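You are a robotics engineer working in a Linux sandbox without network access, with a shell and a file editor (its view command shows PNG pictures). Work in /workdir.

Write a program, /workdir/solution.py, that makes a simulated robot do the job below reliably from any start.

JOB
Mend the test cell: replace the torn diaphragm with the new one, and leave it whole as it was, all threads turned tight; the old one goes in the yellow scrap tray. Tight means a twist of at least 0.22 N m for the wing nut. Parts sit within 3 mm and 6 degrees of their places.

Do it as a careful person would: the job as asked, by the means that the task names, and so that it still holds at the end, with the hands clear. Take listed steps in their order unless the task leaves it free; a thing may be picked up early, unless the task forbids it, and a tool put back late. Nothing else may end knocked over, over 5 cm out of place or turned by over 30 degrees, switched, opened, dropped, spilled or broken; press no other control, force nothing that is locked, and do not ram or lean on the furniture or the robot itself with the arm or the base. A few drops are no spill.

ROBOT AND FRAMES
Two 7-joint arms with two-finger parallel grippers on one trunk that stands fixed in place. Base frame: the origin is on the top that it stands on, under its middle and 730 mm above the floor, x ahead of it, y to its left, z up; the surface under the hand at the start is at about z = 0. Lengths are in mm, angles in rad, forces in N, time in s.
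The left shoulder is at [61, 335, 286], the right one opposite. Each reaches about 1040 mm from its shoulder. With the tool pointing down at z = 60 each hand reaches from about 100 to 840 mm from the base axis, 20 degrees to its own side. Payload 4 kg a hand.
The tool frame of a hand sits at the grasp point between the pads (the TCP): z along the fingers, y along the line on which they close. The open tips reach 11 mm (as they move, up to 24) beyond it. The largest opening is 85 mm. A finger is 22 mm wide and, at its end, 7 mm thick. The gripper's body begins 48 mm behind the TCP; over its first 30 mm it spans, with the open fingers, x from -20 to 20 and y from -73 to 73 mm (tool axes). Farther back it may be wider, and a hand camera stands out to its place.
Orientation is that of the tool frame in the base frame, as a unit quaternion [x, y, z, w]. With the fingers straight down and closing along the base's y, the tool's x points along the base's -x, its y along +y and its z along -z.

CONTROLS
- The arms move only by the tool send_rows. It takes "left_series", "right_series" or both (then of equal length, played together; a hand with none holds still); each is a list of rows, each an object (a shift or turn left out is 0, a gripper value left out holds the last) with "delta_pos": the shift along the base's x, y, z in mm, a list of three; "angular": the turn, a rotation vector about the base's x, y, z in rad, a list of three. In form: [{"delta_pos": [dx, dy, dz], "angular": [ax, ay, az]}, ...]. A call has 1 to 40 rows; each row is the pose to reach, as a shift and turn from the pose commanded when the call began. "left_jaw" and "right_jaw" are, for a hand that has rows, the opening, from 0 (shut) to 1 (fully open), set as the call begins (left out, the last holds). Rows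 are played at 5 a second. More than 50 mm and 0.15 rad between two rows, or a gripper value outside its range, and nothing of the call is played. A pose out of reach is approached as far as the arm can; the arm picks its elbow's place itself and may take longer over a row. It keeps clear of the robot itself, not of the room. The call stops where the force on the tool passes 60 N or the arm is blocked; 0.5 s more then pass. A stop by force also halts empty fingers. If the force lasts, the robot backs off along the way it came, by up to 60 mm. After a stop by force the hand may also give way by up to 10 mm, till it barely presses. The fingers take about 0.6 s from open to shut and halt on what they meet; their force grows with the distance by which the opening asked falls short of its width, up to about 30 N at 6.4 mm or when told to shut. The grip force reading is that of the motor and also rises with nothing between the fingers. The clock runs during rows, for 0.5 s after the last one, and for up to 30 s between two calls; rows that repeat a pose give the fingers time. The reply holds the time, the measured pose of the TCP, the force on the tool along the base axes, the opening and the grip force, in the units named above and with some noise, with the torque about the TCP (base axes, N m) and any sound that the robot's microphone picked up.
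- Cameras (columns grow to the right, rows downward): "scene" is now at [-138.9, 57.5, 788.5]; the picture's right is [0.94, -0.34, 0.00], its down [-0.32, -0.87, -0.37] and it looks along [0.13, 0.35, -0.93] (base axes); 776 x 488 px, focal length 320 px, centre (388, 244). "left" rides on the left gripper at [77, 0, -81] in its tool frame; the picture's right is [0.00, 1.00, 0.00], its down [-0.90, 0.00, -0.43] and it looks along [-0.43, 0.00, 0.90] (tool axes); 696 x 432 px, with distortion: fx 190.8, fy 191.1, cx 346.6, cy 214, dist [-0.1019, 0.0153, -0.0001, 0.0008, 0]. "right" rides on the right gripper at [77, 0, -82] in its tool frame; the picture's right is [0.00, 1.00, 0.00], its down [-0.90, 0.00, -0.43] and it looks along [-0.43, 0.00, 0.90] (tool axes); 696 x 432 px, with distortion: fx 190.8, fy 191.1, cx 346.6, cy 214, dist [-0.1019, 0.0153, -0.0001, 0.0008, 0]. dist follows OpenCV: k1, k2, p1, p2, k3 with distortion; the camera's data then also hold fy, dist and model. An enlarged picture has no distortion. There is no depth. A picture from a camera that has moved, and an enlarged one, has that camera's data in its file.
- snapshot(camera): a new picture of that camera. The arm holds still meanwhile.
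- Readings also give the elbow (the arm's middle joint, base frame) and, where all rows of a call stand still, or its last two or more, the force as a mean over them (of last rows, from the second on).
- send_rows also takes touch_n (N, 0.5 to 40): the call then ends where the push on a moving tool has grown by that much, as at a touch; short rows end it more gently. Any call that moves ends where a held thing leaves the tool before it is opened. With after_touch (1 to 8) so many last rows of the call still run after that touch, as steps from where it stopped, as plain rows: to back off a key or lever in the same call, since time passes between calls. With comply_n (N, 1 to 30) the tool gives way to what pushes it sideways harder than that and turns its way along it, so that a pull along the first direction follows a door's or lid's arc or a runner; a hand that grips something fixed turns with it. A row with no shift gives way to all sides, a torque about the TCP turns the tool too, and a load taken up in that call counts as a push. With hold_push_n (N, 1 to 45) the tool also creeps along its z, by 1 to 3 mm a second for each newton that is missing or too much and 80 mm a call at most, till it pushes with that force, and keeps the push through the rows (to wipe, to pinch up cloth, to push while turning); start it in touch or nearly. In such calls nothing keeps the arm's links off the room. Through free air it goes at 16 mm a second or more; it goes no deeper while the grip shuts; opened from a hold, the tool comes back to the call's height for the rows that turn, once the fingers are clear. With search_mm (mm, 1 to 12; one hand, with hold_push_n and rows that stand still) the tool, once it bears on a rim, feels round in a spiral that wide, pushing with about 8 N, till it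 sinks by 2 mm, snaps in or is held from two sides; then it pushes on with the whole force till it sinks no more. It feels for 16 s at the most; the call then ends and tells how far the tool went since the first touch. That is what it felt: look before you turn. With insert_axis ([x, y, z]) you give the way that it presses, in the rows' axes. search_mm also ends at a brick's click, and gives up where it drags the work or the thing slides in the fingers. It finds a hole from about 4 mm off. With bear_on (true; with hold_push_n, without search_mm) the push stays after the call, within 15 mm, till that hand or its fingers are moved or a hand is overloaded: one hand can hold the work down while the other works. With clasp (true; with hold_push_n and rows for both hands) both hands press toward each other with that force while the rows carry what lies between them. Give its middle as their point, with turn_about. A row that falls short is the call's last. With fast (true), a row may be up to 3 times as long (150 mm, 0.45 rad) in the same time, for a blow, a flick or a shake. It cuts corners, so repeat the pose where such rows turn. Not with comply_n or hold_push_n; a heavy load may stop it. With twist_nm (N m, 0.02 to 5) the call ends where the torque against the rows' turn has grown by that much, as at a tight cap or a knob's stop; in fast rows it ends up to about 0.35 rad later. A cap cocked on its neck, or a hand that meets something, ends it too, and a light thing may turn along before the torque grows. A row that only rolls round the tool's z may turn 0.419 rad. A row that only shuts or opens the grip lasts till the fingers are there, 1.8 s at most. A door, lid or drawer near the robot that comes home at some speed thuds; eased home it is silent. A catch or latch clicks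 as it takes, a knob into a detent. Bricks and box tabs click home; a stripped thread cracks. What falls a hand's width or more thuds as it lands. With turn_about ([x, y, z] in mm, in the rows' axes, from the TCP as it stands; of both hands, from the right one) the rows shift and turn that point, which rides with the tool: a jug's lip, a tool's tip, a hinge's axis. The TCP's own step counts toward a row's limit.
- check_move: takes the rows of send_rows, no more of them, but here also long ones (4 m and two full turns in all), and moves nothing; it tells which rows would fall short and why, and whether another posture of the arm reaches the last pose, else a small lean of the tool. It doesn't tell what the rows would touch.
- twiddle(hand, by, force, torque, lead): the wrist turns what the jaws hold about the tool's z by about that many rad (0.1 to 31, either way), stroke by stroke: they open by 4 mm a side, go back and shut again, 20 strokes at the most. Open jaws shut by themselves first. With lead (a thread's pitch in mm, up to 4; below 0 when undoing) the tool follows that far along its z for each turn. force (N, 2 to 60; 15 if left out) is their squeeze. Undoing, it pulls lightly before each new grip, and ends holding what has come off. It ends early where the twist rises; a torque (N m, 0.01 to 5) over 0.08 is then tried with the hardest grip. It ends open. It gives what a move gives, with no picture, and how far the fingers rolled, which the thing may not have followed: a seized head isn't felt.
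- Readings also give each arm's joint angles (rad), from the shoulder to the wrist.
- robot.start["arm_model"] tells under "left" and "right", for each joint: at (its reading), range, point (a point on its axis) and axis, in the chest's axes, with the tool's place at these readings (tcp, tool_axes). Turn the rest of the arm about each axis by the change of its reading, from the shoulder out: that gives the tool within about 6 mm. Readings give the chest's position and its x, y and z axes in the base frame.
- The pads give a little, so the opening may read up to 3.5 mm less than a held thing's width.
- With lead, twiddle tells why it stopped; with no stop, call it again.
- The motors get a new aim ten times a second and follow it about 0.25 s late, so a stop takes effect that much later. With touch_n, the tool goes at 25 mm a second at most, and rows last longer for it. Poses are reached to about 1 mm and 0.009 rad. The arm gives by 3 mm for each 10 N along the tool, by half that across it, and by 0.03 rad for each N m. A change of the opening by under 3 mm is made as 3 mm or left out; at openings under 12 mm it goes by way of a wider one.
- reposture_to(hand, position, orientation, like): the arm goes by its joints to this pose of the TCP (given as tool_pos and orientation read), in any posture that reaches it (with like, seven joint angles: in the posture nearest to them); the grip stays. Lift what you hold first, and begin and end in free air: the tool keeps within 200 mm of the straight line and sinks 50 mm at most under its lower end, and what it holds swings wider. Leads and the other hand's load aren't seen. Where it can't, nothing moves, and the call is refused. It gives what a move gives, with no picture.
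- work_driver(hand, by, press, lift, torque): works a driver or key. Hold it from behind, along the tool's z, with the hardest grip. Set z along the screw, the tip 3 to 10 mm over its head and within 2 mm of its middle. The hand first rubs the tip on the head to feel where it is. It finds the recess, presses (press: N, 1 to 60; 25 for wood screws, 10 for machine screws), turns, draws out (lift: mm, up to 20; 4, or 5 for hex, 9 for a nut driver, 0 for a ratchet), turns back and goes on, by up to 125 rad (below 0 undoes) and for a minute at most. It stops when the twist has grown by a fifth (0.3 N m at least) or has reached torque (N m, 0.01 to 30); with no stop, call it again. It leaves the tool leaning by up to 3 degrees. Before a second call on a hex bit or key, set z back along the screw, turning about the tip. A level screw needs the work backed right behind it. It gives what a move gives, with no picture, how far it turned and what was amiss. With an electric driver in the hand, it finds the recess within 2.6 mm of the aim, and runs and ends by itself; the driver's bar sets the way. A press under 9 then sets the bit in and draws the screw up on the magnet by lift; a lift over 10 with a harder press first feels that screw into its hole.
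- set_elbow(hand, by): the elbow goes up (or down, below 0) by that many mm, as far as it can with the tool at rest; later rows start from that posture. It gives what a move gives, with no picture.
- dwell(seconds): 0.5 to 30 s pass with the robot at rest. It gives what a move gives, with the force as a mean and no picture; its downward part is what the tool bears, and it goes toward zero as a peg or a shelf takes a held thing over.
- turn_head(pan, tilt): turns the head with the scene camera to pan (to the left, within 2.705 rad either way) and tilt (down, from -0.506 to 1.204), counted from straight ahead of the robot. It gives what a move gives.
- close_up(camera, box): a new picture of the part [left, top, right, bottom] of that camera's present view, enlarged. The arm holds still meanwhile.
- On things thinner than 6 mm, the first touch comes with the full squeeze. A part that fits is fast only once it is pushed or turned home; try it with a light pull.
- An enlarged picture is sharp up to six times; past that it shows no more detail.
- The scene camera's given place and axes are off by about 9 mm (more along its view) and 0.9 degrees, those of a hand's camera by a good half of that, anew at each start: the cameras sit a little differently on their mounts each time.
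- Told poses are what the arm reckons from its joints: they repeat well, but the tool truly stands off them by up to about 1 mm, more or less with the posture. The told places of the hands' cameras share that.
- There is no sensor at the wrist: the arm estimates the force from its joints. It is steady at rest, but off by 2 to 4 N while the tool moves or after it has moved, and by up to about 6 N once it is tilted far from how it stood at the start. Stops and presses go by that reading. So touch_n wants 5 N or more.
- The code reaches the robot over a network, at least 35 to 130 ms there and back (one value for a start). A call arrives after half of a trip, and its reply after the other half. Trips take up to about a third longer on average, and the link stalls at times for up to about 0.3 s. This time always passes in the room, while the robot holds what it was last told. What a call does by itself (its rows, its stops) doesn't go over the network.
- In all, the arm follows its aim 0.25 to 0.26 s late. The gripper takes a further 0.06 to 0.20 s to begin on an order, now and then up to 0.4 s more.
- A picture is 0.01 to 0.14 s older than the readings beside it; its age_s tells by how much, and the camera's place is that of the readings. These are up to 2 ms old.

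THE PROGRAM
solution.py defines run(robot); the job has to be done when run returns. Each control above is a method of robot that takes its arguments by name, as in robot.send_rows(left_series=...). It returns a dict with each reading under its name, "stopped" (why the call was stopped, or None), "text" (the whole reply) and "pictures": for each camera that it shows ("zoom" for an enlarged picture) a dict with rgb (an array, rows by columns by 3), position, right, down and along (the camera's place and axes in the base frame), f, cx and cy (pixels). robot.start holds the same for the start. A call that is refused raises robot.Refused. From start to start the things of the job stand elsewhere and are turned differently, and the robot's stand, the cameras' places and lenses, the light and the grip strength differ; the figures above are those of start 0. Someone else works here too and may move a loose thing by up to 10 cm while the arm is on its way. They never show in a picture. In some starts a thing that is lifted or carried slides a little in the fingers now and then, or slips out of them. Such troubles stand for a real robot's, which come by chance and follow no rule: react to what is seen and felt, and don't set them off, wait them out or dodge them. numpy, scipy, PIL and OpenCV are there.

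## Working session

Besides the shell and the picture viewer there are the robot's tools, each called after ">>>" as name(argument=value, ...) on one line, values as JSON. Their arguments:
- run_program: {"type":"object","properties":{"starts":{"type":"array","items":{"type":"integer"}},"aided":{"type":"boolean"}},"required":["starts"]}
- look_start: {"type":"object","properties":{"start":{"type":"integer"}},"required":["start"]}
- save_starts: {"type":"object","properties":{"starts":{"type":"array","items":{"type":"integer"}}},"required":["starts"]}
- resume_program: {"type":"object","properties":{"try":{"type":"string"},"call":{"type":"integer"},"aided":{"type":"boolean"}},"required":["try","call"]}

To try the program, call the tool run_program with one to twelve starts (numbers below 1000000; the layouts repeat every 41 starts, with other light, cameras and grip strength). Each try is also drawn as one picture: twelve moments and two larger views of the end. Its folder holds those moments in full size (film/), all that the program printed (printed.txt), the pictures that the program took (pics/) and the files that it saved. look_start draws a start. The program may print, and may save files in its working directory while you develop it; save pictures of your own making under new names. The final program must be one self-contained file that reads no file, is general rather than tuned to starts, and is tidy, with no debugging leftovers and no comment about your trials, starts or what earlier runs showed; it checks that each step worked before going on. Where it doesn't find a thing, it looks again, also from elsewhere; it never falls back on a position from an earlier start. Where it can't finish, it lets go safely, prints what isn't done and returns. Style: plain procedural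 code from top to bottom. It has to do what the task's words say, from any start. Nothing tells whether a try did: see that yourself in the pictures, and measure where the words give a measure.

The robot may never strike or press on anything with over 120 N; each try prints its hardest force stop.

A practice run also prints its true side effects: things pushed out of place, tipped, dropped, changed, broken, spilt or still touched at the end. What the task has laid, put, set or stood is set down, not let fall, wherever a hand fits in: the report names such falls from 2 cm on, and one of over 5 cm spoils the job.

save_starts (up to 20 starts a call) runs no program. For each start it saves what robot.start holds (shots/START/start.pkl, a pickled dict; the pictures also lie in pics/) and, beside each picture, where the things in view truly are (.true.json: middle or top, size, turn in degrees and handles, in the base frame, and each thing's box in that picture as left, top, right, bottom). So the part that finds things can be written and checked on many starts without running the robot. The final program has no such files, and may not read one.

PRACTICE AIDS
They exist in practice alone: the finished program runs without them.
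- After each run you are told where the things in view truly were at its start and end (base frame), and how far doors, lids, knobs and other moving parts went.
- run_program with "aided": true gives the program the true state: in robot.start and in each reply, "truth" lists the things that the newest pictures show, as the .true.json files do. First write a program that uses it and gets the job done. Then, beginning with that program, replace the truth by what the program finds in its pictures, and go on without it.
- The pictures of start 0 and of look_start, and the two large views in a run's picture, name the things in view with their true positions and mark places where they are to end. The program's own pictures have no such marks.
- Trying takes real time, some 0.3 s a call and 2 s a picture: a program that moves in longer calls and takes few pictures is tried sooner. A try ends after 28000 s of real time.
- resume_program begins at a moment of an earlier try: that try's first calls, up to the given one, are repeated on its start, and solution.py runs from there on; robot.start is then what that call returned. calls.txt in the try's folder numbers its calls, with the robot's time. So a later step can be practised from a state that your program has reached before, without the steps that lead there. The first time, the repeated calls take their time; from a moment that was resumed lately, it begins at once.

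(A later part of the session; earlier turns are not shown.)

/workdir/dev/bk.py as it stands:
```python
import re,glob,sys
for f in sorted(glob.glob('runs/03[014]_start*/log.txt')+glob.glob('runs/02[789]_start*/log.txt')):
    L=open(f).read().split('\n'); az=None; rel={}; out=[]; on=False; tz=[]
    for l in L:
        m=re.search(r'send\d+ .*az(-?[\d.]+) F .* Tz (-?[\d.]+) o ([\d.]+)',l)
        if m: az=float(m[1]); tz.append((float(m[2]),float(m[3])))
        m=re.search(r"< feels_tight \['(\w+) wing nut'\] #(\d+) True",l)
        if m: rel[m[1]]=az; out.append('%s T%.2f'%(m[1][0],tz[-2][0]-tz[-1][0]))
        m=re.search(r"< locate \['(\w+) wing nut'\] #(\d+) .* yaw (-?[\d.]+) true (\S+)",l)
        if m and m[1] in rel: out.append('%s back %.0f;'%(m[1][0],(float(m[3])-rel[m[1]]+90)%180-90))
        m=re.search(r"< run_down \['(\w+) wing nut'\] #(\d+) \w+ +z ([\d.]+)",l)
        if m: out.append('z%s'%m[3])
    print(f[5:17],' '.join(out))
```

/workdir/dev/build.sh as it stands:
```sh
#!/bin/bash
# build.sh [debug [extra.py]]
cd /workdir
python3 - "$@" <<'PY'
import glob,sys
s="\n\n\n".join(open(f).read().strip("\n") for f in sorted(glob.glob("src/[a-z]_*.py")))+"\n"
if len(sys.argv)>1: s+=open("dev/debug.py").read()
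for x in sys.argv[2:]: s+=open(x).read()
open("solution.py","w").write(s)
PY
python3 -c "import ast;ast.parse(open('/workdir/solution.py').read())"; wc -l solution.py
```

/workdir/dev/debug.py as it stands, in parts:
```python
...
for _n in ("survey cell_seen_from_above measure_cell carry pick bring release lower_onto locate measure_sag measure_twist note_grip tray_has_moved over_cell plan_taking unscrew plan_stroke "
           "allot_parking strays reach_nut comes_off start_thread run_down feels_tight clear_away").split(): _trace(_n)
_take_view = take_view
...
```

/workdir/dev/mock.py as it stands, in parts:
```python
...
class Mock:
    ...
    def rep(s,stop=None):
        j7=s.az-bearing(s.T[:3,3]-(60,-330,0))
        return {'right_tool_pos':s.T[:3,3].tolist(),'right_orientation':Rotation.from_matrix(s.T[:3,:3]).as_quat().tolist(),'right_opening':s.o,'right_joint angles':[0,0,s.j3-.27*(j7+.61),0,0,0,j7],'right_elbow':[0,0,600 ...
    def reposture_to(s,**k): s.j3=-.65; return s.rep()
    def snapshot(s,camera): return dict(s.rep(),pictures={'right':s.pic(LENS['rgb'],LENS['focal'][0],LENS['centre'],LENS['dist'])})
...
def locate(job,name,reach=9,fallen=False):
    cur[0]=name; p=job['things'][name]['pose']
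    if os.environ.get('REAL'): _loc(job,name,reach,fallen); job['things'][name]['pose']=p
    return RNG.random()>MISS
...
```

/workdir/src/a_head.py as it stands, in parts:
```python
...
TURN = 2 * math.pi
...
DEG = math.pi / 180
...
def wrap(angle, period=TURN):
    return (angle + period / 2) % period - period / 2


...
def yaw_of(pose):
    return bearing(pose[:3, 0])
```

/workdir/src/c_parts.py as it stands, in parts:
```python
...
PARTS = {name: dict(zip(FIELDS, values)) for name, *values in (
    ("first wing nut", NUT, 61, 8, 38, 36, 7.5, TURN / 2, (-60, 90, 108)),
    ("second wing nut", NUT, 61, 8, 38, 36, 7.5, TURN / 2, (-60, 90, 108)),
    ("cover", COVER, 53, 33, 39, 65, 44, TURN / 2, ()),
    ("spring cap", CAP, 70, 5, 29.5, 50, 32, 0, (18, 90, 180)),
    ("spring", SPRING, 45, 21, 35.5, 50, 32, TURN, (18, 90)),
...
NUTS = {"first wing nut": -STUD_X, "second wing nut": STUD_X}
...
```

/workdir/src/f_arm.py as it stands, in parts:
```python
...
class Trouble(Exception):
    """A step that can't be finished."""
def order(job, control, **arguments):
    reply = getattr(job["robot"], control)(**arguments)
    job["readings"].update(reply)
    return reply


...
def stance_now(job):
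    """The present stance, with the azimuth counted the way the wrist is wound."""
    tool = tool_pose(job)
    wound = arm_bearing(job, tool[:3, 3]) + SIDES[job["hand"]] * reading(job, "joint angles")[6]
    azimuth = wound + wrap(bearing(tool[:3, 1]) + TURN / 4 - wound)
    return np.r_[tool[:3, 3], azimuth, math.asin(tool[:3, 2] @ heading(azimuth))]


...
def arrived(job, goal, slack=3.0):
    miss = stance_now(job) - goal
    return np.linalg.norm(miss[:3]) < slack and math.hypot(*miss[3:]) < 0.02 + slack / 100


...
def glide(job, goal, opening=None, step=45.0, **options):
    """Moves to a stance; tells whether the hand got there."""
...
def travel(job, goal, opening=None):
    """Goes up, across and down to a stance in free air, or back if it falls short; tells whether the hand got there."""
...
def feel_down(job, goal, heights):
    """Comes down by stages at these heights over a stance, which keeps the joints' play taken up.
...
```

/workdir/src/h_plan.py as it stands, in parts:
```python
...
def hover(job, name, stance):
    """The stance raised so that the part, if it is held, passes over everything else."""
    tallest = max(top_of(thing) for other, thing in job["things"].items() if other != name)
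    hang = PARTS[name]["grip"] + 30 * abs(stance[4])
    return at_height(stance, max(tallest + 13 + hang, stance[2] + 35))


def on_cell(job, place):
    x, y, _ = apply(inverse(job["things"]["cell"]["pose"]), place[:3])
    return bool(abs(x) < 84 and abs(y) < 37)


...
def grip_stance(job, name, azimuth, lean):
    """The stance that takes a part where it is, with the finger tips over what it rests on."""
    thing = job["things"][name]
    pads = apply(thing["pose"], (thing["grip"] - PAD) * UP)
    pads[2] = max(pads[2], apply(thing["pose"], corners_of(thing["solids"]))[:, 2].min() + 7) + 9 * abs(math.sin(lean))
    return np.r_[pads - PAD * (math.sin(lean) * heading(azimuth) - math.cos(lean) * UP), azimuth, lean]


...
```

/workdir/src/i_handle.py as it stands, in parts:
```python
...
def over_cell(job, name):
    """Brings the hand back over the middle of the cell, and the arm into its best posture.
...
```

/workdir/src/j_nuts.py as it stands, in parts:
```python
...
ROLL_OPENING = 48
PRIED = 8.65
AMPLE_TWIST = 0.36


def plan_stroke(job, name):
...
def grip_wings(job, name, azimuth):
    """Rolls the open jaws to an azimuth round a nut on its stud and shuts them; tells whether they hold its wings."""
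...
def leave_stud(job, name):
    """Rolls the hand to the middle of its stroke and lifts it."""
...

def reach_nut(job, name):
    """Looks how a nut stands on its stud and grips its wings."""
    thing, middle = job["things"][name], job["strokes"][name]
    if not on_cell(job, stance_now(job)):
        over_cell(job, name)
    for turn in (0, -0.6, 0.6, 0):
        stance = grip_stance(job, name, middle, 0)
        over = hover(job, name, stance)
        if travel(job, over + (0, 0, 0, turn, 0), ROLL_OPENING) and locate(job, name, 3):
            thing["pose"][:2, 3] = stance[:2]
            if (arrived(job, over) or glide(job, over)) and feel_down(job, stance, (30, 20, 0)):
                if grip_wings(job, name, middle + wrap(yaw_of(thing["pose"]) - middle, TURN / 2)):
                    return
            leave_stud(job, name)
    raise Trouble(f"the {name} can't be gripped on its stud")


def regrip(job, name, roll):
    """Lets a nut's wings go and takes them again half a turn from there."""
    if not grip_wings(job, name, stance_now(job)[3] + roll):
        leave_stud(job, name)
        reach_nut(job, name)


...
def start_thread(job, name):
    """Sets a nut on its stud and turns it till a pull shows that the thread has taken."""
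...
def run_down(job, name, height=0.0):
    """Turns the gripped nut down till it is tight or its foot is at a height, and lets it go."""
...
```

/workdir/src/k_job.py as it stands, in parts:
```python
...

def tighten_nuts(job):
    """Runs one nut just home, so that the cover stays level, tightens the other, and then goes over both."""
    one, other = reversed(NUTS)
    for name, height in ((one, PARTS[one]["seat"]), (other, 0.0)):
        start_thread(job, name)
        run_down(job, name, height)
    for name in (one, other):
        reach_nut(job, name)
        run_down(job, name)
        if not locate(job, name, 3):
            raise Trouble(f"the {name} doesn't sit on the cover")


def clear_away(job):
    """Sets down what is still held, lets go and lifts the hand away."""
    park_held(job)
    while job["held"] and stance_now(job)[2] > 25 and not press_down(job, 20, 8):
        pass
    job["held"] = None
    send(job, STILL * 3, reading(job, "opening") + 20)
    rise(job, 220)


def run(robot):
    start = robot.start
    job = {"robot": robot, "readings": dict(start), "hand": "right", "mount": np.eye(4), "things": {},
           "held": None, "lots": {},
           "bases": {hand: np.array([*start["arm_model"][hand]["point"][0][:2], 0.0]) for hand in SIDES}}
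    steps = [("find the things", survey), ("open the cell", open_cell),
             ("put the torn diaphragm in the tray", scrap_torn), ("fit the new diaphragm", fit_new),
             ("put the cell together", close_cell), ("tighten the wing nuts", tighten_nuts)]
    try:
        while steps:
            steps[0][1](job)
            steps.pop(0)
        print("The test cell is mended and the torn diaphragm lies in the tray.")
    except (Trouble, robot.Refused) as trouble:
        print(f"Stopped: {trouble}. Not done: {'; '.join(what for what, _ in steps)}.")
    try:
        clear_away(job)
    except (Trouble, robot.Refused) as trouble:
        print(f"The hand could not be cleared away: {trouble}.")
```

```bash
cd /workdir; cp -r src src_039; python3 - <<'PY'
import re
p='src/j_nuts.py'; s=open(p).read()
old=s[s.index("def reach_nut(job, name):"):s.index("def regrip(job, name, roll):")]
new='''def view_nut(job, name):
    """Looks from above how a nut stands on its stud; gives the angle by which it has turned back since it was left."""
    thing = job["things"][name]
    left = thing["pose"]
    if not on_cell(job, stance_now(job)):
        over_cell(job, name)
    over = hover(job, name, grip_stance(job, name, job["strokes"][name], 0))
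    for turn in (0, -0.6, 0.6, 0):
        if travel(job, over + (0, 0, 0, turn, 0), ROLL_OPENING) and locate(job, name, 3):
            thing["pose"][:2, 3] = left[:2, 3]
            return wrap(yaw_of(thing["pose"]) - yaw_of(left) - 60 * DEG, TURN / 2) + 60 * DEG
    raise Trouble(f"the {name} isn't seen on its stud")


def reach_nut(job, name):
    """Comes down round a nut on its stud and grips its wings."""
    middle = job["strokes"][name]
    for _ in range(4):
        view_nut(job, name)
        stance = grip_stance(job, name, middle, 0)
        over = hover(job, name, stance)
        if (arrived(job, over) or glide(job, over)) and feel_down(job, stance, (30, 20, 0)):
            if grip_wings(job, name, middle + wrap(yaw_of(job["things"][name]["pose"]) - middle, TURN / 2)):
                return
        leave_stud(job, name)
    raise Trouble(f"the {name} can't be gripped on its stud")


'''
s=s.replace(old,new)
s=s.replace("AMPLE_TWIST = 0.36\n","AMPLE_TWIST = 0.36\nSPRING_BACK = 12 * DEG\n")
open(p,'w').write(s)
p='src/k_job.py'; s=open(p).read()
old=s[s.index("def tighten_nuts(job):"):s.index("def clear_away(job):")]
new='''def fit_nuts(job):
    """Runs one nut just home, so that the cover stays level, and then the other."""
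    one, other = reversed(NUTS)
    for name, height in ((one, PARTS[one]["seat"] - 0.3), (other, 0.0)):
        start_thread(job, name)
        run_down(job, name, height)


def tighten_nuts(job):
    """Goes over both nuts till they stay tight.

    Where one works back, the other goes first and takes up the slack, which levels the cover."""
    names = list(reversed(NUTS))
    for _ in range(5):
        for name in names:
            reach_nut(job, name)
            run_down(job, name)
        order(job, "dwell", seconds=8)
        back = {name: view_nut(job, name) for name in reversed(names)}
        if max(back.values()) < SPRING_BACK:
            return
        names.sort(key=back.get)
    raise Trouble("the wing nuts don't stay tight")


'''
s=s.replace(old,new)
s=s.replace('''             ("put the cell together", close_cell), ("tighten the wing nuts", tighten_nuts)]''','''             ("put the cell together", close_cell), ("put the wing nuts on", fit_nuts),
             ("tighten the wing nuts", tighten_nuts)]''')
open(p,'w').write(s)
p='dev/mock.py'; s=open(p).read()
s=s.replace("    def reposture_to(","    def dwell(s,seconds): return s.rep()\n    def reposture_to(")
open(p,'w').write(s)
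p='dev/debug.py'; s=open(p).read()
s=s.replace("allot_parking strays reach_nut","allot_parking strays view_nut reach_nut")
open(p,'w').write(s)
PY
grep -n "NUT" src/g_survey.py; dev/build.sh debug; SLIP=0.02 MISS=0.1 python3 dev/mock.py 0 36; grep -c -E "DEBUGERR|Traceback" /tmp/mk/log.txt; tail -30 /tmp/mk/log.txt | cut -c1-160
```

```text
128:    return job["things"]["cell"]["pose"] @ standing((NUTS.get(name, 0), 0, PARTS[name]["seat"]))
135:    for name in list(NUTS) + STACK + ["torn diaphragm"]:
1894 solution.py
The first wing nut has slipped out of the fingers.
The test cell is mended and the torn diaphragm lies in the tray.
0 476 107 3132 13.4
The spring has slipped out of the fingers.
The test cell is mended and the torn diaphragm lies in the tray.
36 495 78 3303 12.6
0
    #1219 send5 t0 [141.42 213.97 142.  ] az57.5 F [0, 0, 0] Tz 0 o 48.0 e600 j3 -0.70 j7 -0.42  
    #1220 send1 t0 [141.42 213.97 128.19] az57.5 F [0, 0, 0] Tz 0 o 48.0 e600 j3 -0.70 j7 -0.42  
    #1221 send2 t0 [141.42 213.97 118.19] az57.5 F [0, 0, 0] Tz 0 o 48.0 e600 j3 -0.70 j7 -0.42 {'touch_n': 12} 
    #1222 send4 t0 [141.42 213.97  98.19] az57.5 F [0, 0, 0] Tz 0 o 48.0 e600 j3 -0.70 j7 -0.42 {'touch_n': 12} 
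    #1223 send10 t0 [141.42 213.97  98.19] az-32.5 F [0, 0, 0] Tz 0 o 48.0 e600 j3 -0.28 j7 -1.99  
    #1224 send2 t0 [141.42 213.97  98.19] az-32.5 F [0, 0, 0] Tz 1 o 7.5 e600 j3 -0.28 j7 -1.99  
 < reach_nut ['first wing nut'] #1224 False  checks 0 cpu 0.0
 > run_down ['first wing nut'] #1224
    #1225 send2 t0 [141.42 213.97  98.19] az-32.5 F [0, 0, 0] Tz 0 o 48.0 e600 j3 -0.28 j7 -1.99  
    #1226 send20 t0 [141.42 213.97  98.19] az147.5 F [0, 0, 0] Tz 0 o 48.0 e600 j3 -1.13 j7 1.15  
    #1227 send2 t0 [141.42 213.97  98.19] az147.5 F [0, 0, 0] Tz 1 o 7.5 e600 j3 -1.13 j7 1.15  
    #1228 send20 t0 [141.42 213.97  97.56] az-32.5 F [0, 0, 0] Tz 1 o 7.5 e600 j3 -0.28 j7 -1.99 {'twist_nm': 0.45} 
  > feels_tight ['first wing nut'] #1228
     #1229 send3 t0 [141.42 213.97  97.56] az-32.5 F [0, 0, 0] Tz 0 o 48.0 e600 j3 -0.28 j7 -1.99  
  < feels_tight ['first wing nut'] #1229 True  checks 0 cpu 0.0
    #1230 send2 t0 [141.42 213.97  97.56] az-32.5 F [0, 0, 0] Tz 0 o 48.0 e600 j3 -0.28 j7 -1.99  
    #1231 send10 t0 [141.42 213.97  97.56] az57.5 F [0, 0, 0] Tz 0 o 48.0 e600 j3 -0.70 j7 -0.42  
    #1232 send1 t0 [141.42 213.97 142.  ] az57.5 F [0, 0, 0] Tz 0 o 48.0 e600 j3 -0.70 j7 -0.42  
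 < run_down ['first wing nut'] #1232 False z 59.56 checks 0 cpu 0.0
 > view_nut ['first wing nut'] #1233
    #1234 send1 t0 [141.42 213.97 142.  ] az57.5 F [0, 0, 0] Tz 0 o 48.0 e600 j3 -0.70 j7 -0.42  
 < view_nut ['first wing nut'] #1234 0.0  checks 0 cpu 0.0
 > view_nut ['second wing nut'] #1234
    #1235 send5 t0 [237.79 310.22 142.  ] az50.5 F [0, 0, 0] Tz 0 o 48.0 e600 j3 -0.70 j7 -0.42  
 < view_nut ['second wing nut'] #1235 0.0  checks 0 cpu 0.0
 PRINT The test cell is mended and the torn diaphragm lies in the tray.
 > clear_away [] #1235
    #1236 send3 t0 [237.79 310.22 142.  ] az50.5 F [0, 0, 0] Tz 0 o 68.0 e600 j3 -0.70 j7 -0.42  
    #1237 send2 t0 [237.79 310.22 220.  ] az50.5 F [0, 0, 0] Tz 0 o 68.0 e600 j3 -0.70 j7 -0.42  
 < clear_away [] #1237 False  checks 0 cpu 0.0
```

>>> run_program(starts=[42,46,54,30,76,117,165,169,177,153,158,95], aided=true)

```text
start 42: the program ran to its end; ended at 1180 s after 670 calls; force stops 0; side effects: none; picture: runs/042_start42/film.png
truly, at the start (base frame, mm): new diaphragm middle [81.0, 86.0, 10.0], turned -63.0 degrees; clamp ring middle [226.0, 226.0, 46.0], turned -135.0 degrees; cell cover middle [226.0, 226.0, 72.0], turned -135.0 degrees; wing nut middle [274.0, 274.0, 75.0], turned -135.0 degrees; wing nut middle [178.0, 178.0, 75.0], turned -135.0 degrees; yellow scrap tray top [392.0, 350.0, 4.0], turned -135.0 degrees; leaflet middle [418.0, 64.0, 133.0], turned -127.0 degrees; scrap tray middle [392.0, 350.0, 14.0], turned -135.0 degrees; air hose middle [459.0, 657.0, 3.0]; air hose middle [530.0, 587.0, 3.0]
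truly, at the end (base frame, mm): new diaphragm middle [226.0, 227.0, 45.0], turned -58.0 degrees; cell cover middle [225.0, 226.0, 72.0], turned -135.0 degrees; wing nut middle [274.0, 274.0, 75.0], turned -85.0 degrees; wing nut middle [178.0, 178.0, 75.0], turned 88.0 degrees; torn diaphragm middle [383.0, 341.0, 14.0], turned -120.0 degrees; yellow scrap tray top [393.0, 350.0, 4.0], turned -135.0 degrees; scrap tray middle [393.0, 350.0, 14.0], turned -135.0 degrees; leaflet middle [418.0, 64.0, 133.0], turned -127.0 degrees
The test cell is mended and the torn diaphragm lies in the tray.

start 46: the program ran to its end; ended at 1196 s after 705 calls; force stops 0; side effects: none; picture: runs/042_start46/film.png
truly, at the start (base frame, mm): new diaphragm middle [36.0, 215.0, 10.0], turned -146.0 degrees; clamp ring middle [226.0, 226.0, 46.0], turned -135.0 degrees; cell cover middle [226.0, 226.0, 72.0], turned -135.0 degrees; wing nut middle [274.0, 274.0, 75.0], turned -135.0 degrees; wing nut middle [178.0, 178.0, 75.0], turned -135.0 degrees; yellow scrap tray top [392.0, 350.0, 4.0], turned -135.0 degrees; leaflet middle [459.0, 63.0, 133.0], turned -126.0 degrees; air hose middle [459.0, 657.0, 3.0]; air hose middle [530.0, 587.0, 3.0]; hose plug middle [542.0, 708.0, 8.0], turned -19.0 degrees; hose plug middle [581.0, 669.0, 8.0], turned 103.0 degrees; hose plug middle [511.0, 740.0, 8.0], turned 122.0 degrees; hose plug middle [612.0, 638.0, 8.0], turned -32.0 degrees; scrap tray middle [392.0, 350.0, 14.0], turned -135.0 degrees
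truly, at the end (base frame, mm): clamp ring middle [227.0, 227.0, 46.0], turned -135.0 degrees; cell cover middle [226.0, 226.0, 72.0], turned -135.0 degrees; wing nut middle [274.0, 274.0, 75.0], turned -80.0 degrees; wing nut middle [178.0, 178.0, 75.0], turned 60.0 degrees; torn diaphragm middle [389.0, 337.0, 14.0], turned -120.0 degrees; yellow scrap tray top [393.0, 350.0, 4.0], turned -135.0 degrees; scrap tray middle [393.0, 350.0, 14.0], turned -135.0 degrees; leaflet middle [459.0, 63.0, 133.0], turned -126.0 degrees
The test cell is mended and the torn diaphragm lies in the tray.

start 54: the program ran to its end; ended at 1269 s after 700 calls; force stops 0; side effects: none; picture: runs/042_start54/film.png
truly, at the start (base frame, mm): new diaphragm middle [36.0, 136.0, 10.0], turned -79.0 degrees; clamp ring middle [226.0, 226.0, 46.0], turned -135.0 degrees; cell cover middle [226.0, 226.0, 72.0], turned -135.0 degrees; wing nut middle [274.0, 274.0, 75.0], turned -135.0 degrees; wing nut middle [178.0, 178.0, 75.0], turned -135.0 degrees; yellow scrap tray top [392.0, 350.0, 4.0], turned -135.0 degrees; leaflet middle [396.0, 19.0, 133.0], turned -128.0 degrees; scrap tray middle [392.0, 350.0, 14.0], turned -135.0 degrees; air hose middle [530.0, 587.0, 3.0]; air hose middle [459.0, 657.0, 3.0]; hose plug middle [612.0, 638.0, 8.0], turned -32.0 degrees; hose plug middle [581.0, 669.0, 8.0], turned 103.0 degrees; hose plug middle [542.0, 708.0, 8.0], turned -19.0 degrees; hose plug middle [511.0, 740.0, 8.0], turned 122.0 degrees
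truly, at the end (base frame, mm): cell cover middle [226.0, 227.0, 72.0], turned -135.0 degrees; wing nut middle [274.0, 274.0, 75.0], turned -81.0 degrees; wing nut middle [178.0, 178.0, 75.0], turned 91.0 degrees; torn diaphragm middle [390.0, 337.0, 14.0], turned -120.0 degrees; yellow scrap tray top [393.0, 350.0, 4.0], turned -135.0 degrees; scrap tray middle [393.0, 350.0, 14.0], turned -135.0 degrees; leaflet middle [396.0, 19.0, 133.0], turned -128.0 degrees
The test cell is mended and the torn diaphragm lies in the tray.

start 30: the program ran to its end; ended at 1113 s after 649 calls; force stops 0; side effects: none; picture: runs/042_start30/film.png
truly, at the start (base frame, mm): new diaphragm middle [65.0, 213.0, 10.0], turned 64.0 degrees; clamp ring middle [156.0, 156.0, 46.0], turned -135.0 degrees; cell cover middle [156.0, 156.0, 72.0], turned -135.0 degrees; wing nut middle [204.0, 204.0, 75.0], turned -135.0 degrees; wing nut middle [107.0, 107.0, 75.0], turned -135.0 degrees; yellow scrap tray top [322.0, 279.0, 4.0], turned -135.0 degrees; leaflet middle [385.0, -4.0, 133.0], turned -143.0 degrees; air hose middle [459.0, 516.0, 3.0]; air hose middle [388.0, 586.0, 3.0]; hose plug middle [511.0, 598.0, 8.0], turned 103.0 degrees; hose plug middle [471.0, 638.0, 8.0], turned -19.0 degrees; hose plug middle [542.0, 567.0, 8.0], turned -32.0 degrees; scrap tray middle [322.0, 279.0, 14.0], turned -135.0 degrees; hose plug middle [440.0, 669.0, 8.0], turned 122.0 degrees
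truly, at the end (base frame, mm): clamp ring middle [155.0, 156.0, 46.0], turned -135.0 degrees; cell cover middle [155.0, 155.0, 72.0], turned -135.0 degrees; wing nut middle [204.0, 204.0, 75.0], turned 106.0 degrees; wing nut middle [107.0, 107.0, 75.0], turned 55.0 degrees; torn diaphragm middle [323.0, 280.0, 14.0], turned -150.0 degrees; yellow scrap tray top [322.0, 280.0, 4.0], turned -135.0 degrees; scrap tray middle [322.0, 280.0, 14.0], turned -135.0 degrees; leaflet middle [385.0, -4.0, 133.0], turned -143.0 degrees; hose plug middle [440.0, 669.0, 8.0], turned 122.0 degrees; hose plug middle [471.0, 638.0, 8.0], turned -19.0 degrees; air hose middle [388.0, 586.0, 3.0]
The test cell is mended and the torn diaphragm lies in the tray.

start 76: the program ran to its end; ended at 1223 s after 697 calls; force stops 0; side effects: none; picture: runs/042_start76/film.png
truly, at the start (base frame, mm): new diaphragm middle [52.0, 167.0, 10.0], turned -95.0 degrees; clamp ring middle [191.0, 262.0, 46.0], turned -135.0 degrees; cell cover middle [191.0, 262.0, 72.0], turned -135.0 degrees; wing nut middle [239.0, 310.0, 75.0], turned -135.0 degrees; wing nut middle [143.0, 214.0, 75.0], turned -135.0 degrees; yellow scrap tray top [357.0, 385.0, 4.0], turned -135.0 degrees; leaflet middle [414.0, 57.0, 133.0], turned -137.0 degrees; air hose middle [494.0, 622.0, 3.0]; scrap tray middle [357.0, 385.0, 14.0], turned -135.0 degrees; air hose middle [424.0, 692.0, 3.0]; hose plug middle [577.0, 673.0, 8.0], turned -32.0 degrees; hose plug middle [546.0, 704.0, 8.0], turned 103.0 degrees; hose plug middle [506.0, 744.0, 8.0], turned -19.0 degrees; hose plug middle [475.0, 775.0, 8.0], turned 122.0 degrees
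truly, at the end (base frame, mm): cell cover middle [191.0, 262.0, 72.0], turned -135.0 degrees; wing nut middle [239.0, 310.0, 75.0], turned 99.0 degrees; wing nut middle [143.0, 214.0, 75.0], turned -156.0 degrees; torn diaphragm middle [359.0, 385.0, 14.0], turned -135.0 degrees; yellow scrap tray top [357.0, 385.0, 4.0], turned -135.0 degrees; scrap tray middle [357.0, 385.0, 14.0], turned -135.0 degrees; leaflet middle [414.0, 57.0, 133.0], turned -137.0 degrees
The test cell is mended and the torn diaphragm lies in the tray.

start 117: the program ran to its end; ended at 1204 s after 696 calls; force stops 0; side effects: none; picture: runs/042_start117/film.png
truly, at the start (base frame, mm): new diaphragm middle [52.0, 167.0, 10.0], turned -95.0 degrees; clamp ring middle [191.0, 262.0, 46.0], turned -135.0 degrees; cell cover middle [191.0, 262.0, 72.0], turned -135.0 degrees; wing nut middle [239.0, 310.0, 75.0], turned -135.0 degrees; wing nut middle [143.0, 214.0, 75.0], turned -135.0 degrees; yellow scrap tray top [357.0, 385.0, 4.0], turned -135.0 degrees; leaflet middle [414.0, 57.0, 133.0], turned -137.0 degrees; scrap tray middle [357.0, 385.0, 14.0], turned -135.0 degrees; air hose middle [494.0, 622.0, 3.0]; air hose middle [424.0, 692.0, 3.0]; hose plug middle [546.0, 704.0, 8.0], turned 103.0 degrees; hose plug middle [577.0, 673.0, 8.0], turned -32.0 degrees; hose plug middle [506.0, 744.0, 8.0], turned -19.0 degrees
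truly, at the end (base frame, mm): new diaphragm middle [190.0, 263.0, 45.0], turned -111.0 degrees; cell cover middle [190.0, 262.0, 72.0], turned -135.0 degrees; wing nut middle [239.0, 310.0, 75.0], turned 104.0 degrees; wing nut middle [143.0, 214.0, 75.0], turned -152.0 degrees; torn diaphragm middle [358.0, 386.0, 14.0], turned -135.0 degrees; yellow scrap tray top [357.0, 386.0, 4.0], turned -135.0 degrees; scrap tray middle [357.0, 386.0, 14.0], turned -135.0 degrees; leaflet middle [414.0, 57.0, 133.0], turned -137.0 degrees
The test cell is mended and the torn diaphragm lies in the tray.

start 165: the program ran to its end; ended at 1163 s after 662 calls; force stops 0; side effects: none; picture: runs/042_start165/film.png
truly, at the start (base frame, mm): new diaphragm middle [81.0, 86.0, 10.0], turned -63.0 degrees; clamp ring middle [226.0, 226.0, 46.0], turned -135.0 degrees; cell cover middle [226.0, 226.0, 72.0], turned -135.0 degrees; wing nut middle [274.0, 274.0, 75.0], turned -135.0 degrees; wing nut middle [178.0, 178.0, 75.0], turned -135.0 degrees; yellow scrap tray top [392.0, 350.0, 4.0], turned -135.0 degrees; leaflet middle [418.0, 64.0, 133.0], turned -127.0 degrees; air hose middle [530.0, 587.0, 3.0]; air hose middle [459.0, 657.0, 3.0]; scrap tray middle [392.0, 350.0, 14.0], turned -135.0 degrees; hose plug middle [581.0, 669.0, 8.0], turned 103.0 degrees; hose plug middle [612.0, 638.0, 8.0], turned -32.0 degrees; hose plug middle [542.0, 708.0, 8.0], turned -19.0 degrees; hose plug middle [511.0, 740.0, 8.0], turned 122.0 degrees
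truly, at the end (base frame, mm): cell cover middle [226.0, 225.0, 72.0], turned -135.0 degrees; wing nut middle [274.0, 274.0, 75.0], turned -80.0 degrees; wing nut middle [178.0, 178.0, 75.0], turned 63.0 degrees; torn diaphragm middle [390.0, 336.0, 14.0], turned -120.0 degrees; yellow scrap tray top [393.0, 350.0, 4.0], turned -135.0 degrees; scrap tray middle [393.0, 350.0, 14.0], turned -135.0 degrees; leaflet middle [418.0, 64.0, 133.0], turned -127.0 degrees
The test cell is mended and the torn diaphragm lies in the tray.

start 169: the program ran to its end; ended at 1159 s after 679 calls; force stops 0; side effects: none; picture: runs/042_start169/film.png
truly, at the start (base frame, mm): new diaphragm middle [36.0, 215.0, 10.0], turned -146.0 degrees; clamp ring middle [226.0, 226.0, 46.0], turned -135.0 degrees; cell cover middle [226.0, 226.0, 72.0], turned -135.0 degrees; wing nut middle [274.0, 274.0, 75.0], turned -135.0 degrees; wing nut middle [178.0, 178.0, 75.0], turned -135.0 degrees; yellow scrap tray top [392.0, 350.0, 4.0], turned -135.0 degrees; leaflet middle [459.0, 63.0, 133.0], turned -126.0 degrees; scrap tray middle [392.0, 350.0, 14.0], turned -135.0 degrees; air hose middle [530.0, 587.0, 3.0]; air hose middle [459.0, 657.0, 3.0]; hose plug middle [581.0, 669.0, 8.0], turned 103.0 degrees; hose plug middle [612.0, 638.0, 8.0], turned -32.0 degrees; hose plug middle [542.0, 708.0, 8.0], turned -19.0 degrees
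truly, at the end (base frame, mm): cell cover middle [227.0, 226.0, 72.0], turned -135.0 degrees; wing nut middle [274.0, 274.0, 75.0], turned -80.0 degrees; wing nut middle [178.0, 178.0, 75.0], turned 54.0 degrees; torn diaphragm middle [390.0, 336.0, 14.0], turned -120.0 degrees; yellow scrap tray top [393.0, 350.0, 4.0], turned -135.0 degrees; scrap tray middle [393.0, 350.0, 14.0], turned -135.0 degrees; leaflet middle [459.0, 63.0, 133.0], turned -126.0 degrees
The test cell is mended and the torn diaphragm lies in the tray.

start 177: the program ran to its end; ended at 1156 s after 662 calls; force stops 0; side effects: none; picture: runs/042_start177/film.png
truly, at the start (base frame, mm): new diaphragm middle [36.0, 136.0, 10.0], turned -79.0 degrees; clamp ring middle [226.0, 226.0, 46.0], turned -135.0 degrees; cell cover middle [226.0, 226.0, 72.0], turned -135.0 degrees; wing nut middle [274.0, 274.0, 75.0], turned -135.0 degrees; wing nut middle [178.0, 178.0, 75.0], turned -135.0 degrees; yellow scrap tray top [392.0, 350.0, 4.0], turned -135.0 degrees; leaflet middle [396.0, 19.0, 133.0], turned -128.0 degrees; air hose middle [459.0, 657.0, 3.0]; air hose middle [530.0, 587.0, 3.0]; hose plug middle [542.0, 708.0, 8.0], turned -19.0 degrees; hose plug middle [581.0, 669.0, 8.0], turned 103.0 degrees; hose plug middle [511.0, 740.0, 8.0], turned 122.0 degrees; hose plug middle [612.0, 638.0, 8.0], turned -32.0 degrees; scrap tray middle [392.0, 350.0, 14.0], turned -135.0 degrees
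truly, at the end (base frame, mm): clamp ring middle [226.0, 226.0, 46.0], turned -136.0 degrees; cell cover middle [227.0, 227.0, 72.0], turned -135.0 degrees; wing nut middle [274.0, 274.0, 75.0], turned -96.0 degrees; wing nut middle [178.0, 178.0, 75.0], turned 81.0 degrees; torn diaphragm middle [390.0, 336.0, 14.0], turned -121.0 degrees; yellow scrap tray top [393.0, 350.0, 4.0], turned -135.0 degrees; scrap tray middle [393.0, 350.0, 14.0], turned -135.0 degrees; leaflet middle [396.0, 19.0, 133.0], turned -128.0 degrees
The test cell is mended and the torn diaphragm lies in the tray.

start 153: the program ran to its end; ended at 1133 s after 667 calls; force stops 0; side effects: none; picture: runs/042_start153/film.png
truly, at the start (base frame, mm): new diaphragm middle [65.0, 213.0, 10.0], turned 64.0 degrees; clamp ring middle [156.0, 156.0, 46.0], turned -135.0 degrees; cell cover middle [156.0, 156.0, 72.0], turned -135.0 degrees; wing nut middle [204.0, 204.0, 75.0], turned -135.0 degrees; wing nut middle [107.0, 107.0, 75.0], turned -135.0 degrees; yellow scrap tray top [322.0, 279.0, 4.0], turned -135.0 degrees; leaflet middle [385.0, -4.0, 133.0], turned -143.0 degrees; hose plug middle [471.0, 638.0, 8.0], turned -19.0 degrees; hose plug middle [440.0, 669.0, 8.0], turned 122.0 degrees; hose plug middle [511.0, 598.0, 8.0], turned 103.0 degrees; air hose middle [388.0, 586.0, 3.0]; hose plug middle [542.0, 567.0, 8.0], turned -32.0 degrees; air hose middle [459.0, 516.0, 3.0]; scrap tray middle [322.0, 279.0, 14.0], turned -135.0 degrees
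truly, at the end (base frame, mm): cell cover middle [156.0, 155.0, 72.0], turned -135.0 degrees; wing nut middle [204.0, 204.0, 75.0], turned 99.0 degrees; wing nut middle [107.0, 107.0, 75.0], turned 92.0 degrees; torn diaphragm middle [323.0, 280.0, 14.0], turned -152.0 degrees; yellow scrap tray top [322.0, 279.0, 4.0], turned -135.0 degrees; scrap tray middle [322.0, 279.0, 14.0], turned -135.0 degrees; leaflet middle [385.0, -4.0, 133.0], turned -143.0 degrees; hose plug middle [440.0, 669.0, 8.0], turned 122.0 degrees; air hose middle [388.0, 586.0, 3.0]; hose plug middle [471.0, 638.0, 8.0], turned -19.0 degrees
The test cell is mended and the torn diaphragm lies in the tray.

start 158: the program ran to its end; ended at 1174 s after 694 calls; force stops 0; side effects: none; picture: runs/042_start158/film.png
truly, at the start (base frame, mm): new diaphragm middle [52.0, 167.0, 10.0], turned -95.0 degrees; clamp ring middle [191.0, 262.0, 46.0], turned -135.0 degrees; cell cover middle [191.0, 262.0, 72.0], turned -135.0 degrees; wing nut middle [239.0, 310.0, 75.0], turned -135.0 degrees; wing nut middle [143.0, 214.0, 75.0], turned -135.0 degrees; yellow scrap tray top [357.0, 385.0, 4.0], turned -135.0 degrees; leaflet middle [414.0, 57.0, 133.0], turned -137.0 degrees; air hose middle [424.0, 692.0, 3.0]; air hose middle [494.0, 622.0, 3.0]; hose plug middle [506.0, 744.0, 8.0], turned -19.0 degrees; hose plug middle [546.0, 704.0, 8.0], turned 103.0 degrees; hose plug middle [475.0, 775.0, 8.0], turned 122.0 degrees; hose plug middle [577.0, 673.0, 8.0], turned -32.0 degrees; scrap tray middle [357.0, 385.0, 14.0], turned -135.0 degrees
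truly, at the end (base frame, mm): clamp ring middle [191.0, 262.0, 46.0], turned -135.0 degrees; cell cover middle [190.0, 261.0, 72.0], turned -135.0 degrees; wing nut middle [239.0, 310.0, 75.0], turned 103.0 degrees; wing nut middle [143.0, 214.0, 75.0], turned -156.0 degrees; torn diaphragm middle [359.0, 386.0, 14.0], turned -135.0 degrees; yellow scrap tray top [357.0, 385.0, 4.0], turned -135.0 degrees; scrap tray middle [357.0, 385.0, 14.0], turned -135.0 degrees; leaflet middle [414.0, 57.0, 133.0], turned -137.0 degrees
The test cell is mended and the torn diaphragm lies in the tray.

start 95: the program ran to its end; ended at 1129 s after 671 calls; force stops 0; side effects: none; picture: runs/042_start95/film.png
truly, at the start (base frame, mm): new diaphragm middle [36.0, 136.0, 10.0], turned -79.0 degrees; clamp ring middle [226.0, 226.0, 46.0], turned -135.0 degrees; cell cover middle [226.0, 226.0, 72.0], turned -135.0 degrees; wing nut middle [274.0, 274.0, 75.0], turned -135.0 degrees; wing nut middle [178.0, 178.0, 75.0], turned -135.0 degrees; yellow scrap tray top [392.0, 350.0, 4.0], turned -135.0 degrees; leaflet middle [396.0, 19.0, 133.0], turned -128.0 degrees; air hose middle [459.0, 657.0, 3.0]; air hose middle [530.0, 587.0, 3.0]; hose plug middle [511.0, 740.0, 8.0], turned 122.0 degrees; hose plug middle [542.0, 708.0, 8.0], turned -19.0 degrees; hose plug middle [581.0, 669.0, 8.0], turned 103.0 degrees; scrap tray middle [392.0, 350.0, 14.0], turned -135.0 degrees; hose plug middle [612.0, 638.0, 8.0], turned -32.0 degrees
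truly, at the end (base frame, mm): new diaphragm middle [226.0, 226.0, 45.0], turned -94.0 degrees; clamp ring middle [226.0, 226.0, 46.0], turned -120.0 degrees; cell cover middle [227.0, 226.0, 72.0], turned -135.0 degrees; wing nut middle [274.0, 274.0, 75.0], turned -78.0 degrees; wing nut middle [178.0, 178.0, 75.0], turned 65.0 degrees; torn diaphragm middle [384.0, 341.0, 14.0], turned -120.0 degrees; yellow scrap tray top [393.0, 350.0, 4.0], turned -135.0 degrees; scrap tray middle [393.0, 350.0, 14.0], turned -135.0 degrees; leaflet middle [396.0, 19.0, 133.0], turned -128.0 degrees
The test cell is mended and the torn diaphragm lies in the tray.
```

```bash
cd /workdir; sed -i "s#^for f in sorted(.*#for f in sorted(glob.glob('runs/'+sys.argv[1]+'_start*/log.txt')):#" dev/bk.py; python3 dev/bk.py 042 | cut -c1-250; for s in 54 76; do grep -E "< (view_nut|run_down|feels_tight|reach_nut)" runs/042_start$s/log.txt | cut -c1-120; done; grep -c -E "DEBUGERR|Traceback" runs/042_*/log.txt
```

```text
042_start117 z60.70 f T0.68 z60.64 s T0.54 z60.68 f back 4; f T0.57 z60.62 f back 7; s back 2;
042_start153 z60.70 f T0.63 z60.63 s T0.61 z60.66 f back 2; f T0.54 z60.61 f back 3; s back 3;
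042_start158 z60.70 f T0.85 z60.61 s T0.62 z60.68 f back 3; f T1.01 z60.59 f back 3; s back 2;
042_start165 z60.70 f T0.91 z60.53 s T0.97 z60.68 f back 4; f T0.99 z60.51 f back 6; s back 3;
042_start169 z60.70 f T0.81 z60.50 s T0.89 z60.68 f back 3; f T1.12 z60.49 f back 6; s back 3;
042_start177 z60.70 f T0.94 z60.60 s T0.75 z60.62 f back 3; f T0.97 z60.58 f back 4; s back 3;
042_start30/ z60.70 f T1.13 z60.47 s T0.75 z60.68 f back 5; f T0.91 z60.46 f back 7; s back 3;
042_start42/ z60.70 f T0.74 z60.63 s T0.64 z60.66 f back 2; f T0.74 z60.61 f back 5; s back 2;
042_start46/ z60.70 f T0.81 z60.51 s T0.74 z60.68 f back 6; f T0.91 z60.49 f back 6; s back 3;
042_start54/ z60.70 f T0.63 z60.65 s T0.67 z60.68 f back 2; f T0.76 z60.63 f back 3; s back 2;
042_start76/ z60.70 f T0.55 z60.66 s T0.41 z60.66 f back 1; f T0.80 z60.63 f back 2; s back 2;
042_start95/ z60.70 f T0.67 z60.46 s T0.82 z60.68 f back 22; f T0.59 z60.45 f back 6; s back 5;
   < view_nut ['first wing nut'] #56 0.001  checks 0 cpu 0.8
  < reach_nut ['first wing nut'] #61 False  checks 0 cpu 0.9
   < view_nut ['second wing nut'] #136 0.013  checks 1 cpu 0.7
  < reach_nut ['second wing nut'] #141 False  checks 1 cpu 0.7
 < run_down ['second wing nut'] #589 False z 60.70 checks 0 cpu 0.3
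  < feels_tight ['first wing nut'] #664 True  checks 0 cpu 0.0
 < run_down ['first wing nut'] #667 False z 60.65 checks 0 cpu 0.3
  < view_nut ['second wing nut'] #669 0.004  checks 0 cpu 0.9
 < reach_nut ['second wing nut'] #674 False  checks 0 cpu 0.9
  < feels_tight ['second wing nut'] #677 True  checks 0 cpu 0.0
 < run_down ['second wing nut'] #680 False z 60.68 checks 0 cpu 0.0
  < view_nut ['first wing nut'] #682 0.023  checks 0 cpu 0.8
 < reach_nut ['first wing nut'] #687 False  checks 0 cpu 0.8
  < feels_tight ['first wing nut'] #690 True  checks 0 cpu 0.0
 < run_down ['first wing nut'] #693 False z 60.63 checks 0 cpu 0.0
 < view_nut ['first wing nut'] #696 0.026  checks 0 cpu 0.8
 < view_nut ['second wing nut'] #698 0.021  checks 0 cpu 1.0
   < view_nut ['first wing nut'] #94 -0.0  checks 0 cpu 0.8
  < reach_nut ['first wing nut'] #99 False  checks 0 cpu 0.8
   < view_nut ['second wing nut'] #178 -0.001  checks 1 cpu 0.9
  < reach_nut ['second wing nut'] #183 False  checks 1 cpu 0.9
 < run_down ['second wing nut'] #585 False z 60.70 checks 0 cpu 0.3
  < feels_tight ['first wing nut'] #661 True  checks 0 cpu 0.0
 < run_down ['first wing nut'] #664 False z 60.66 checks 0 cpu 0.3
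  < view_nut ['second wing nut'] #666 0.004  checks 0 cpu 0.9
 < reach_nut ['second wing nut'] #671 False  checks 0 cpu 0.9
  < feels_tight ['second wing nut'] #674 True  checks 0 cpu 0.0
 < run_down ['second wing nut'] #677 False z 60.66 checks 0 cpu 0.0
  < view_nut ['first wing nut'] #679 0.005  checks 0 cpu 0.9
 < reach_nut ['first wing nut'] #684 False  checks 0 cpu 0.9
  < feels_tight ['first wing nut'] #687 True  checks 0 cpu 0.0
 < run_down ['first wing nut'] #690 False z 60.63 checks 0 cpu 0.0
 < view_nut ['first wing nut'] #693 0.014  checks 0 cpu 0.8
 < view_nut ['second wing nut'] #695 0.005  checks 0 cpu 1.0
runs/042_start117/log.txt:0
runs/042_start153/log.txt:0
runs/042_start158/log.txt:0
runs/042_start165/log.txt:0
runs/042_start169/log.txt:0
runs/042_start177/log.txt:0
runs/042_start30/log.txt:0
runs/042_start42/log.txt:0
runs/042_start46/log.txt:0
runs/042_start54/log.txt:0
runs/042_start76/log.txt:0
runs/042_start95/log.txt:0
```

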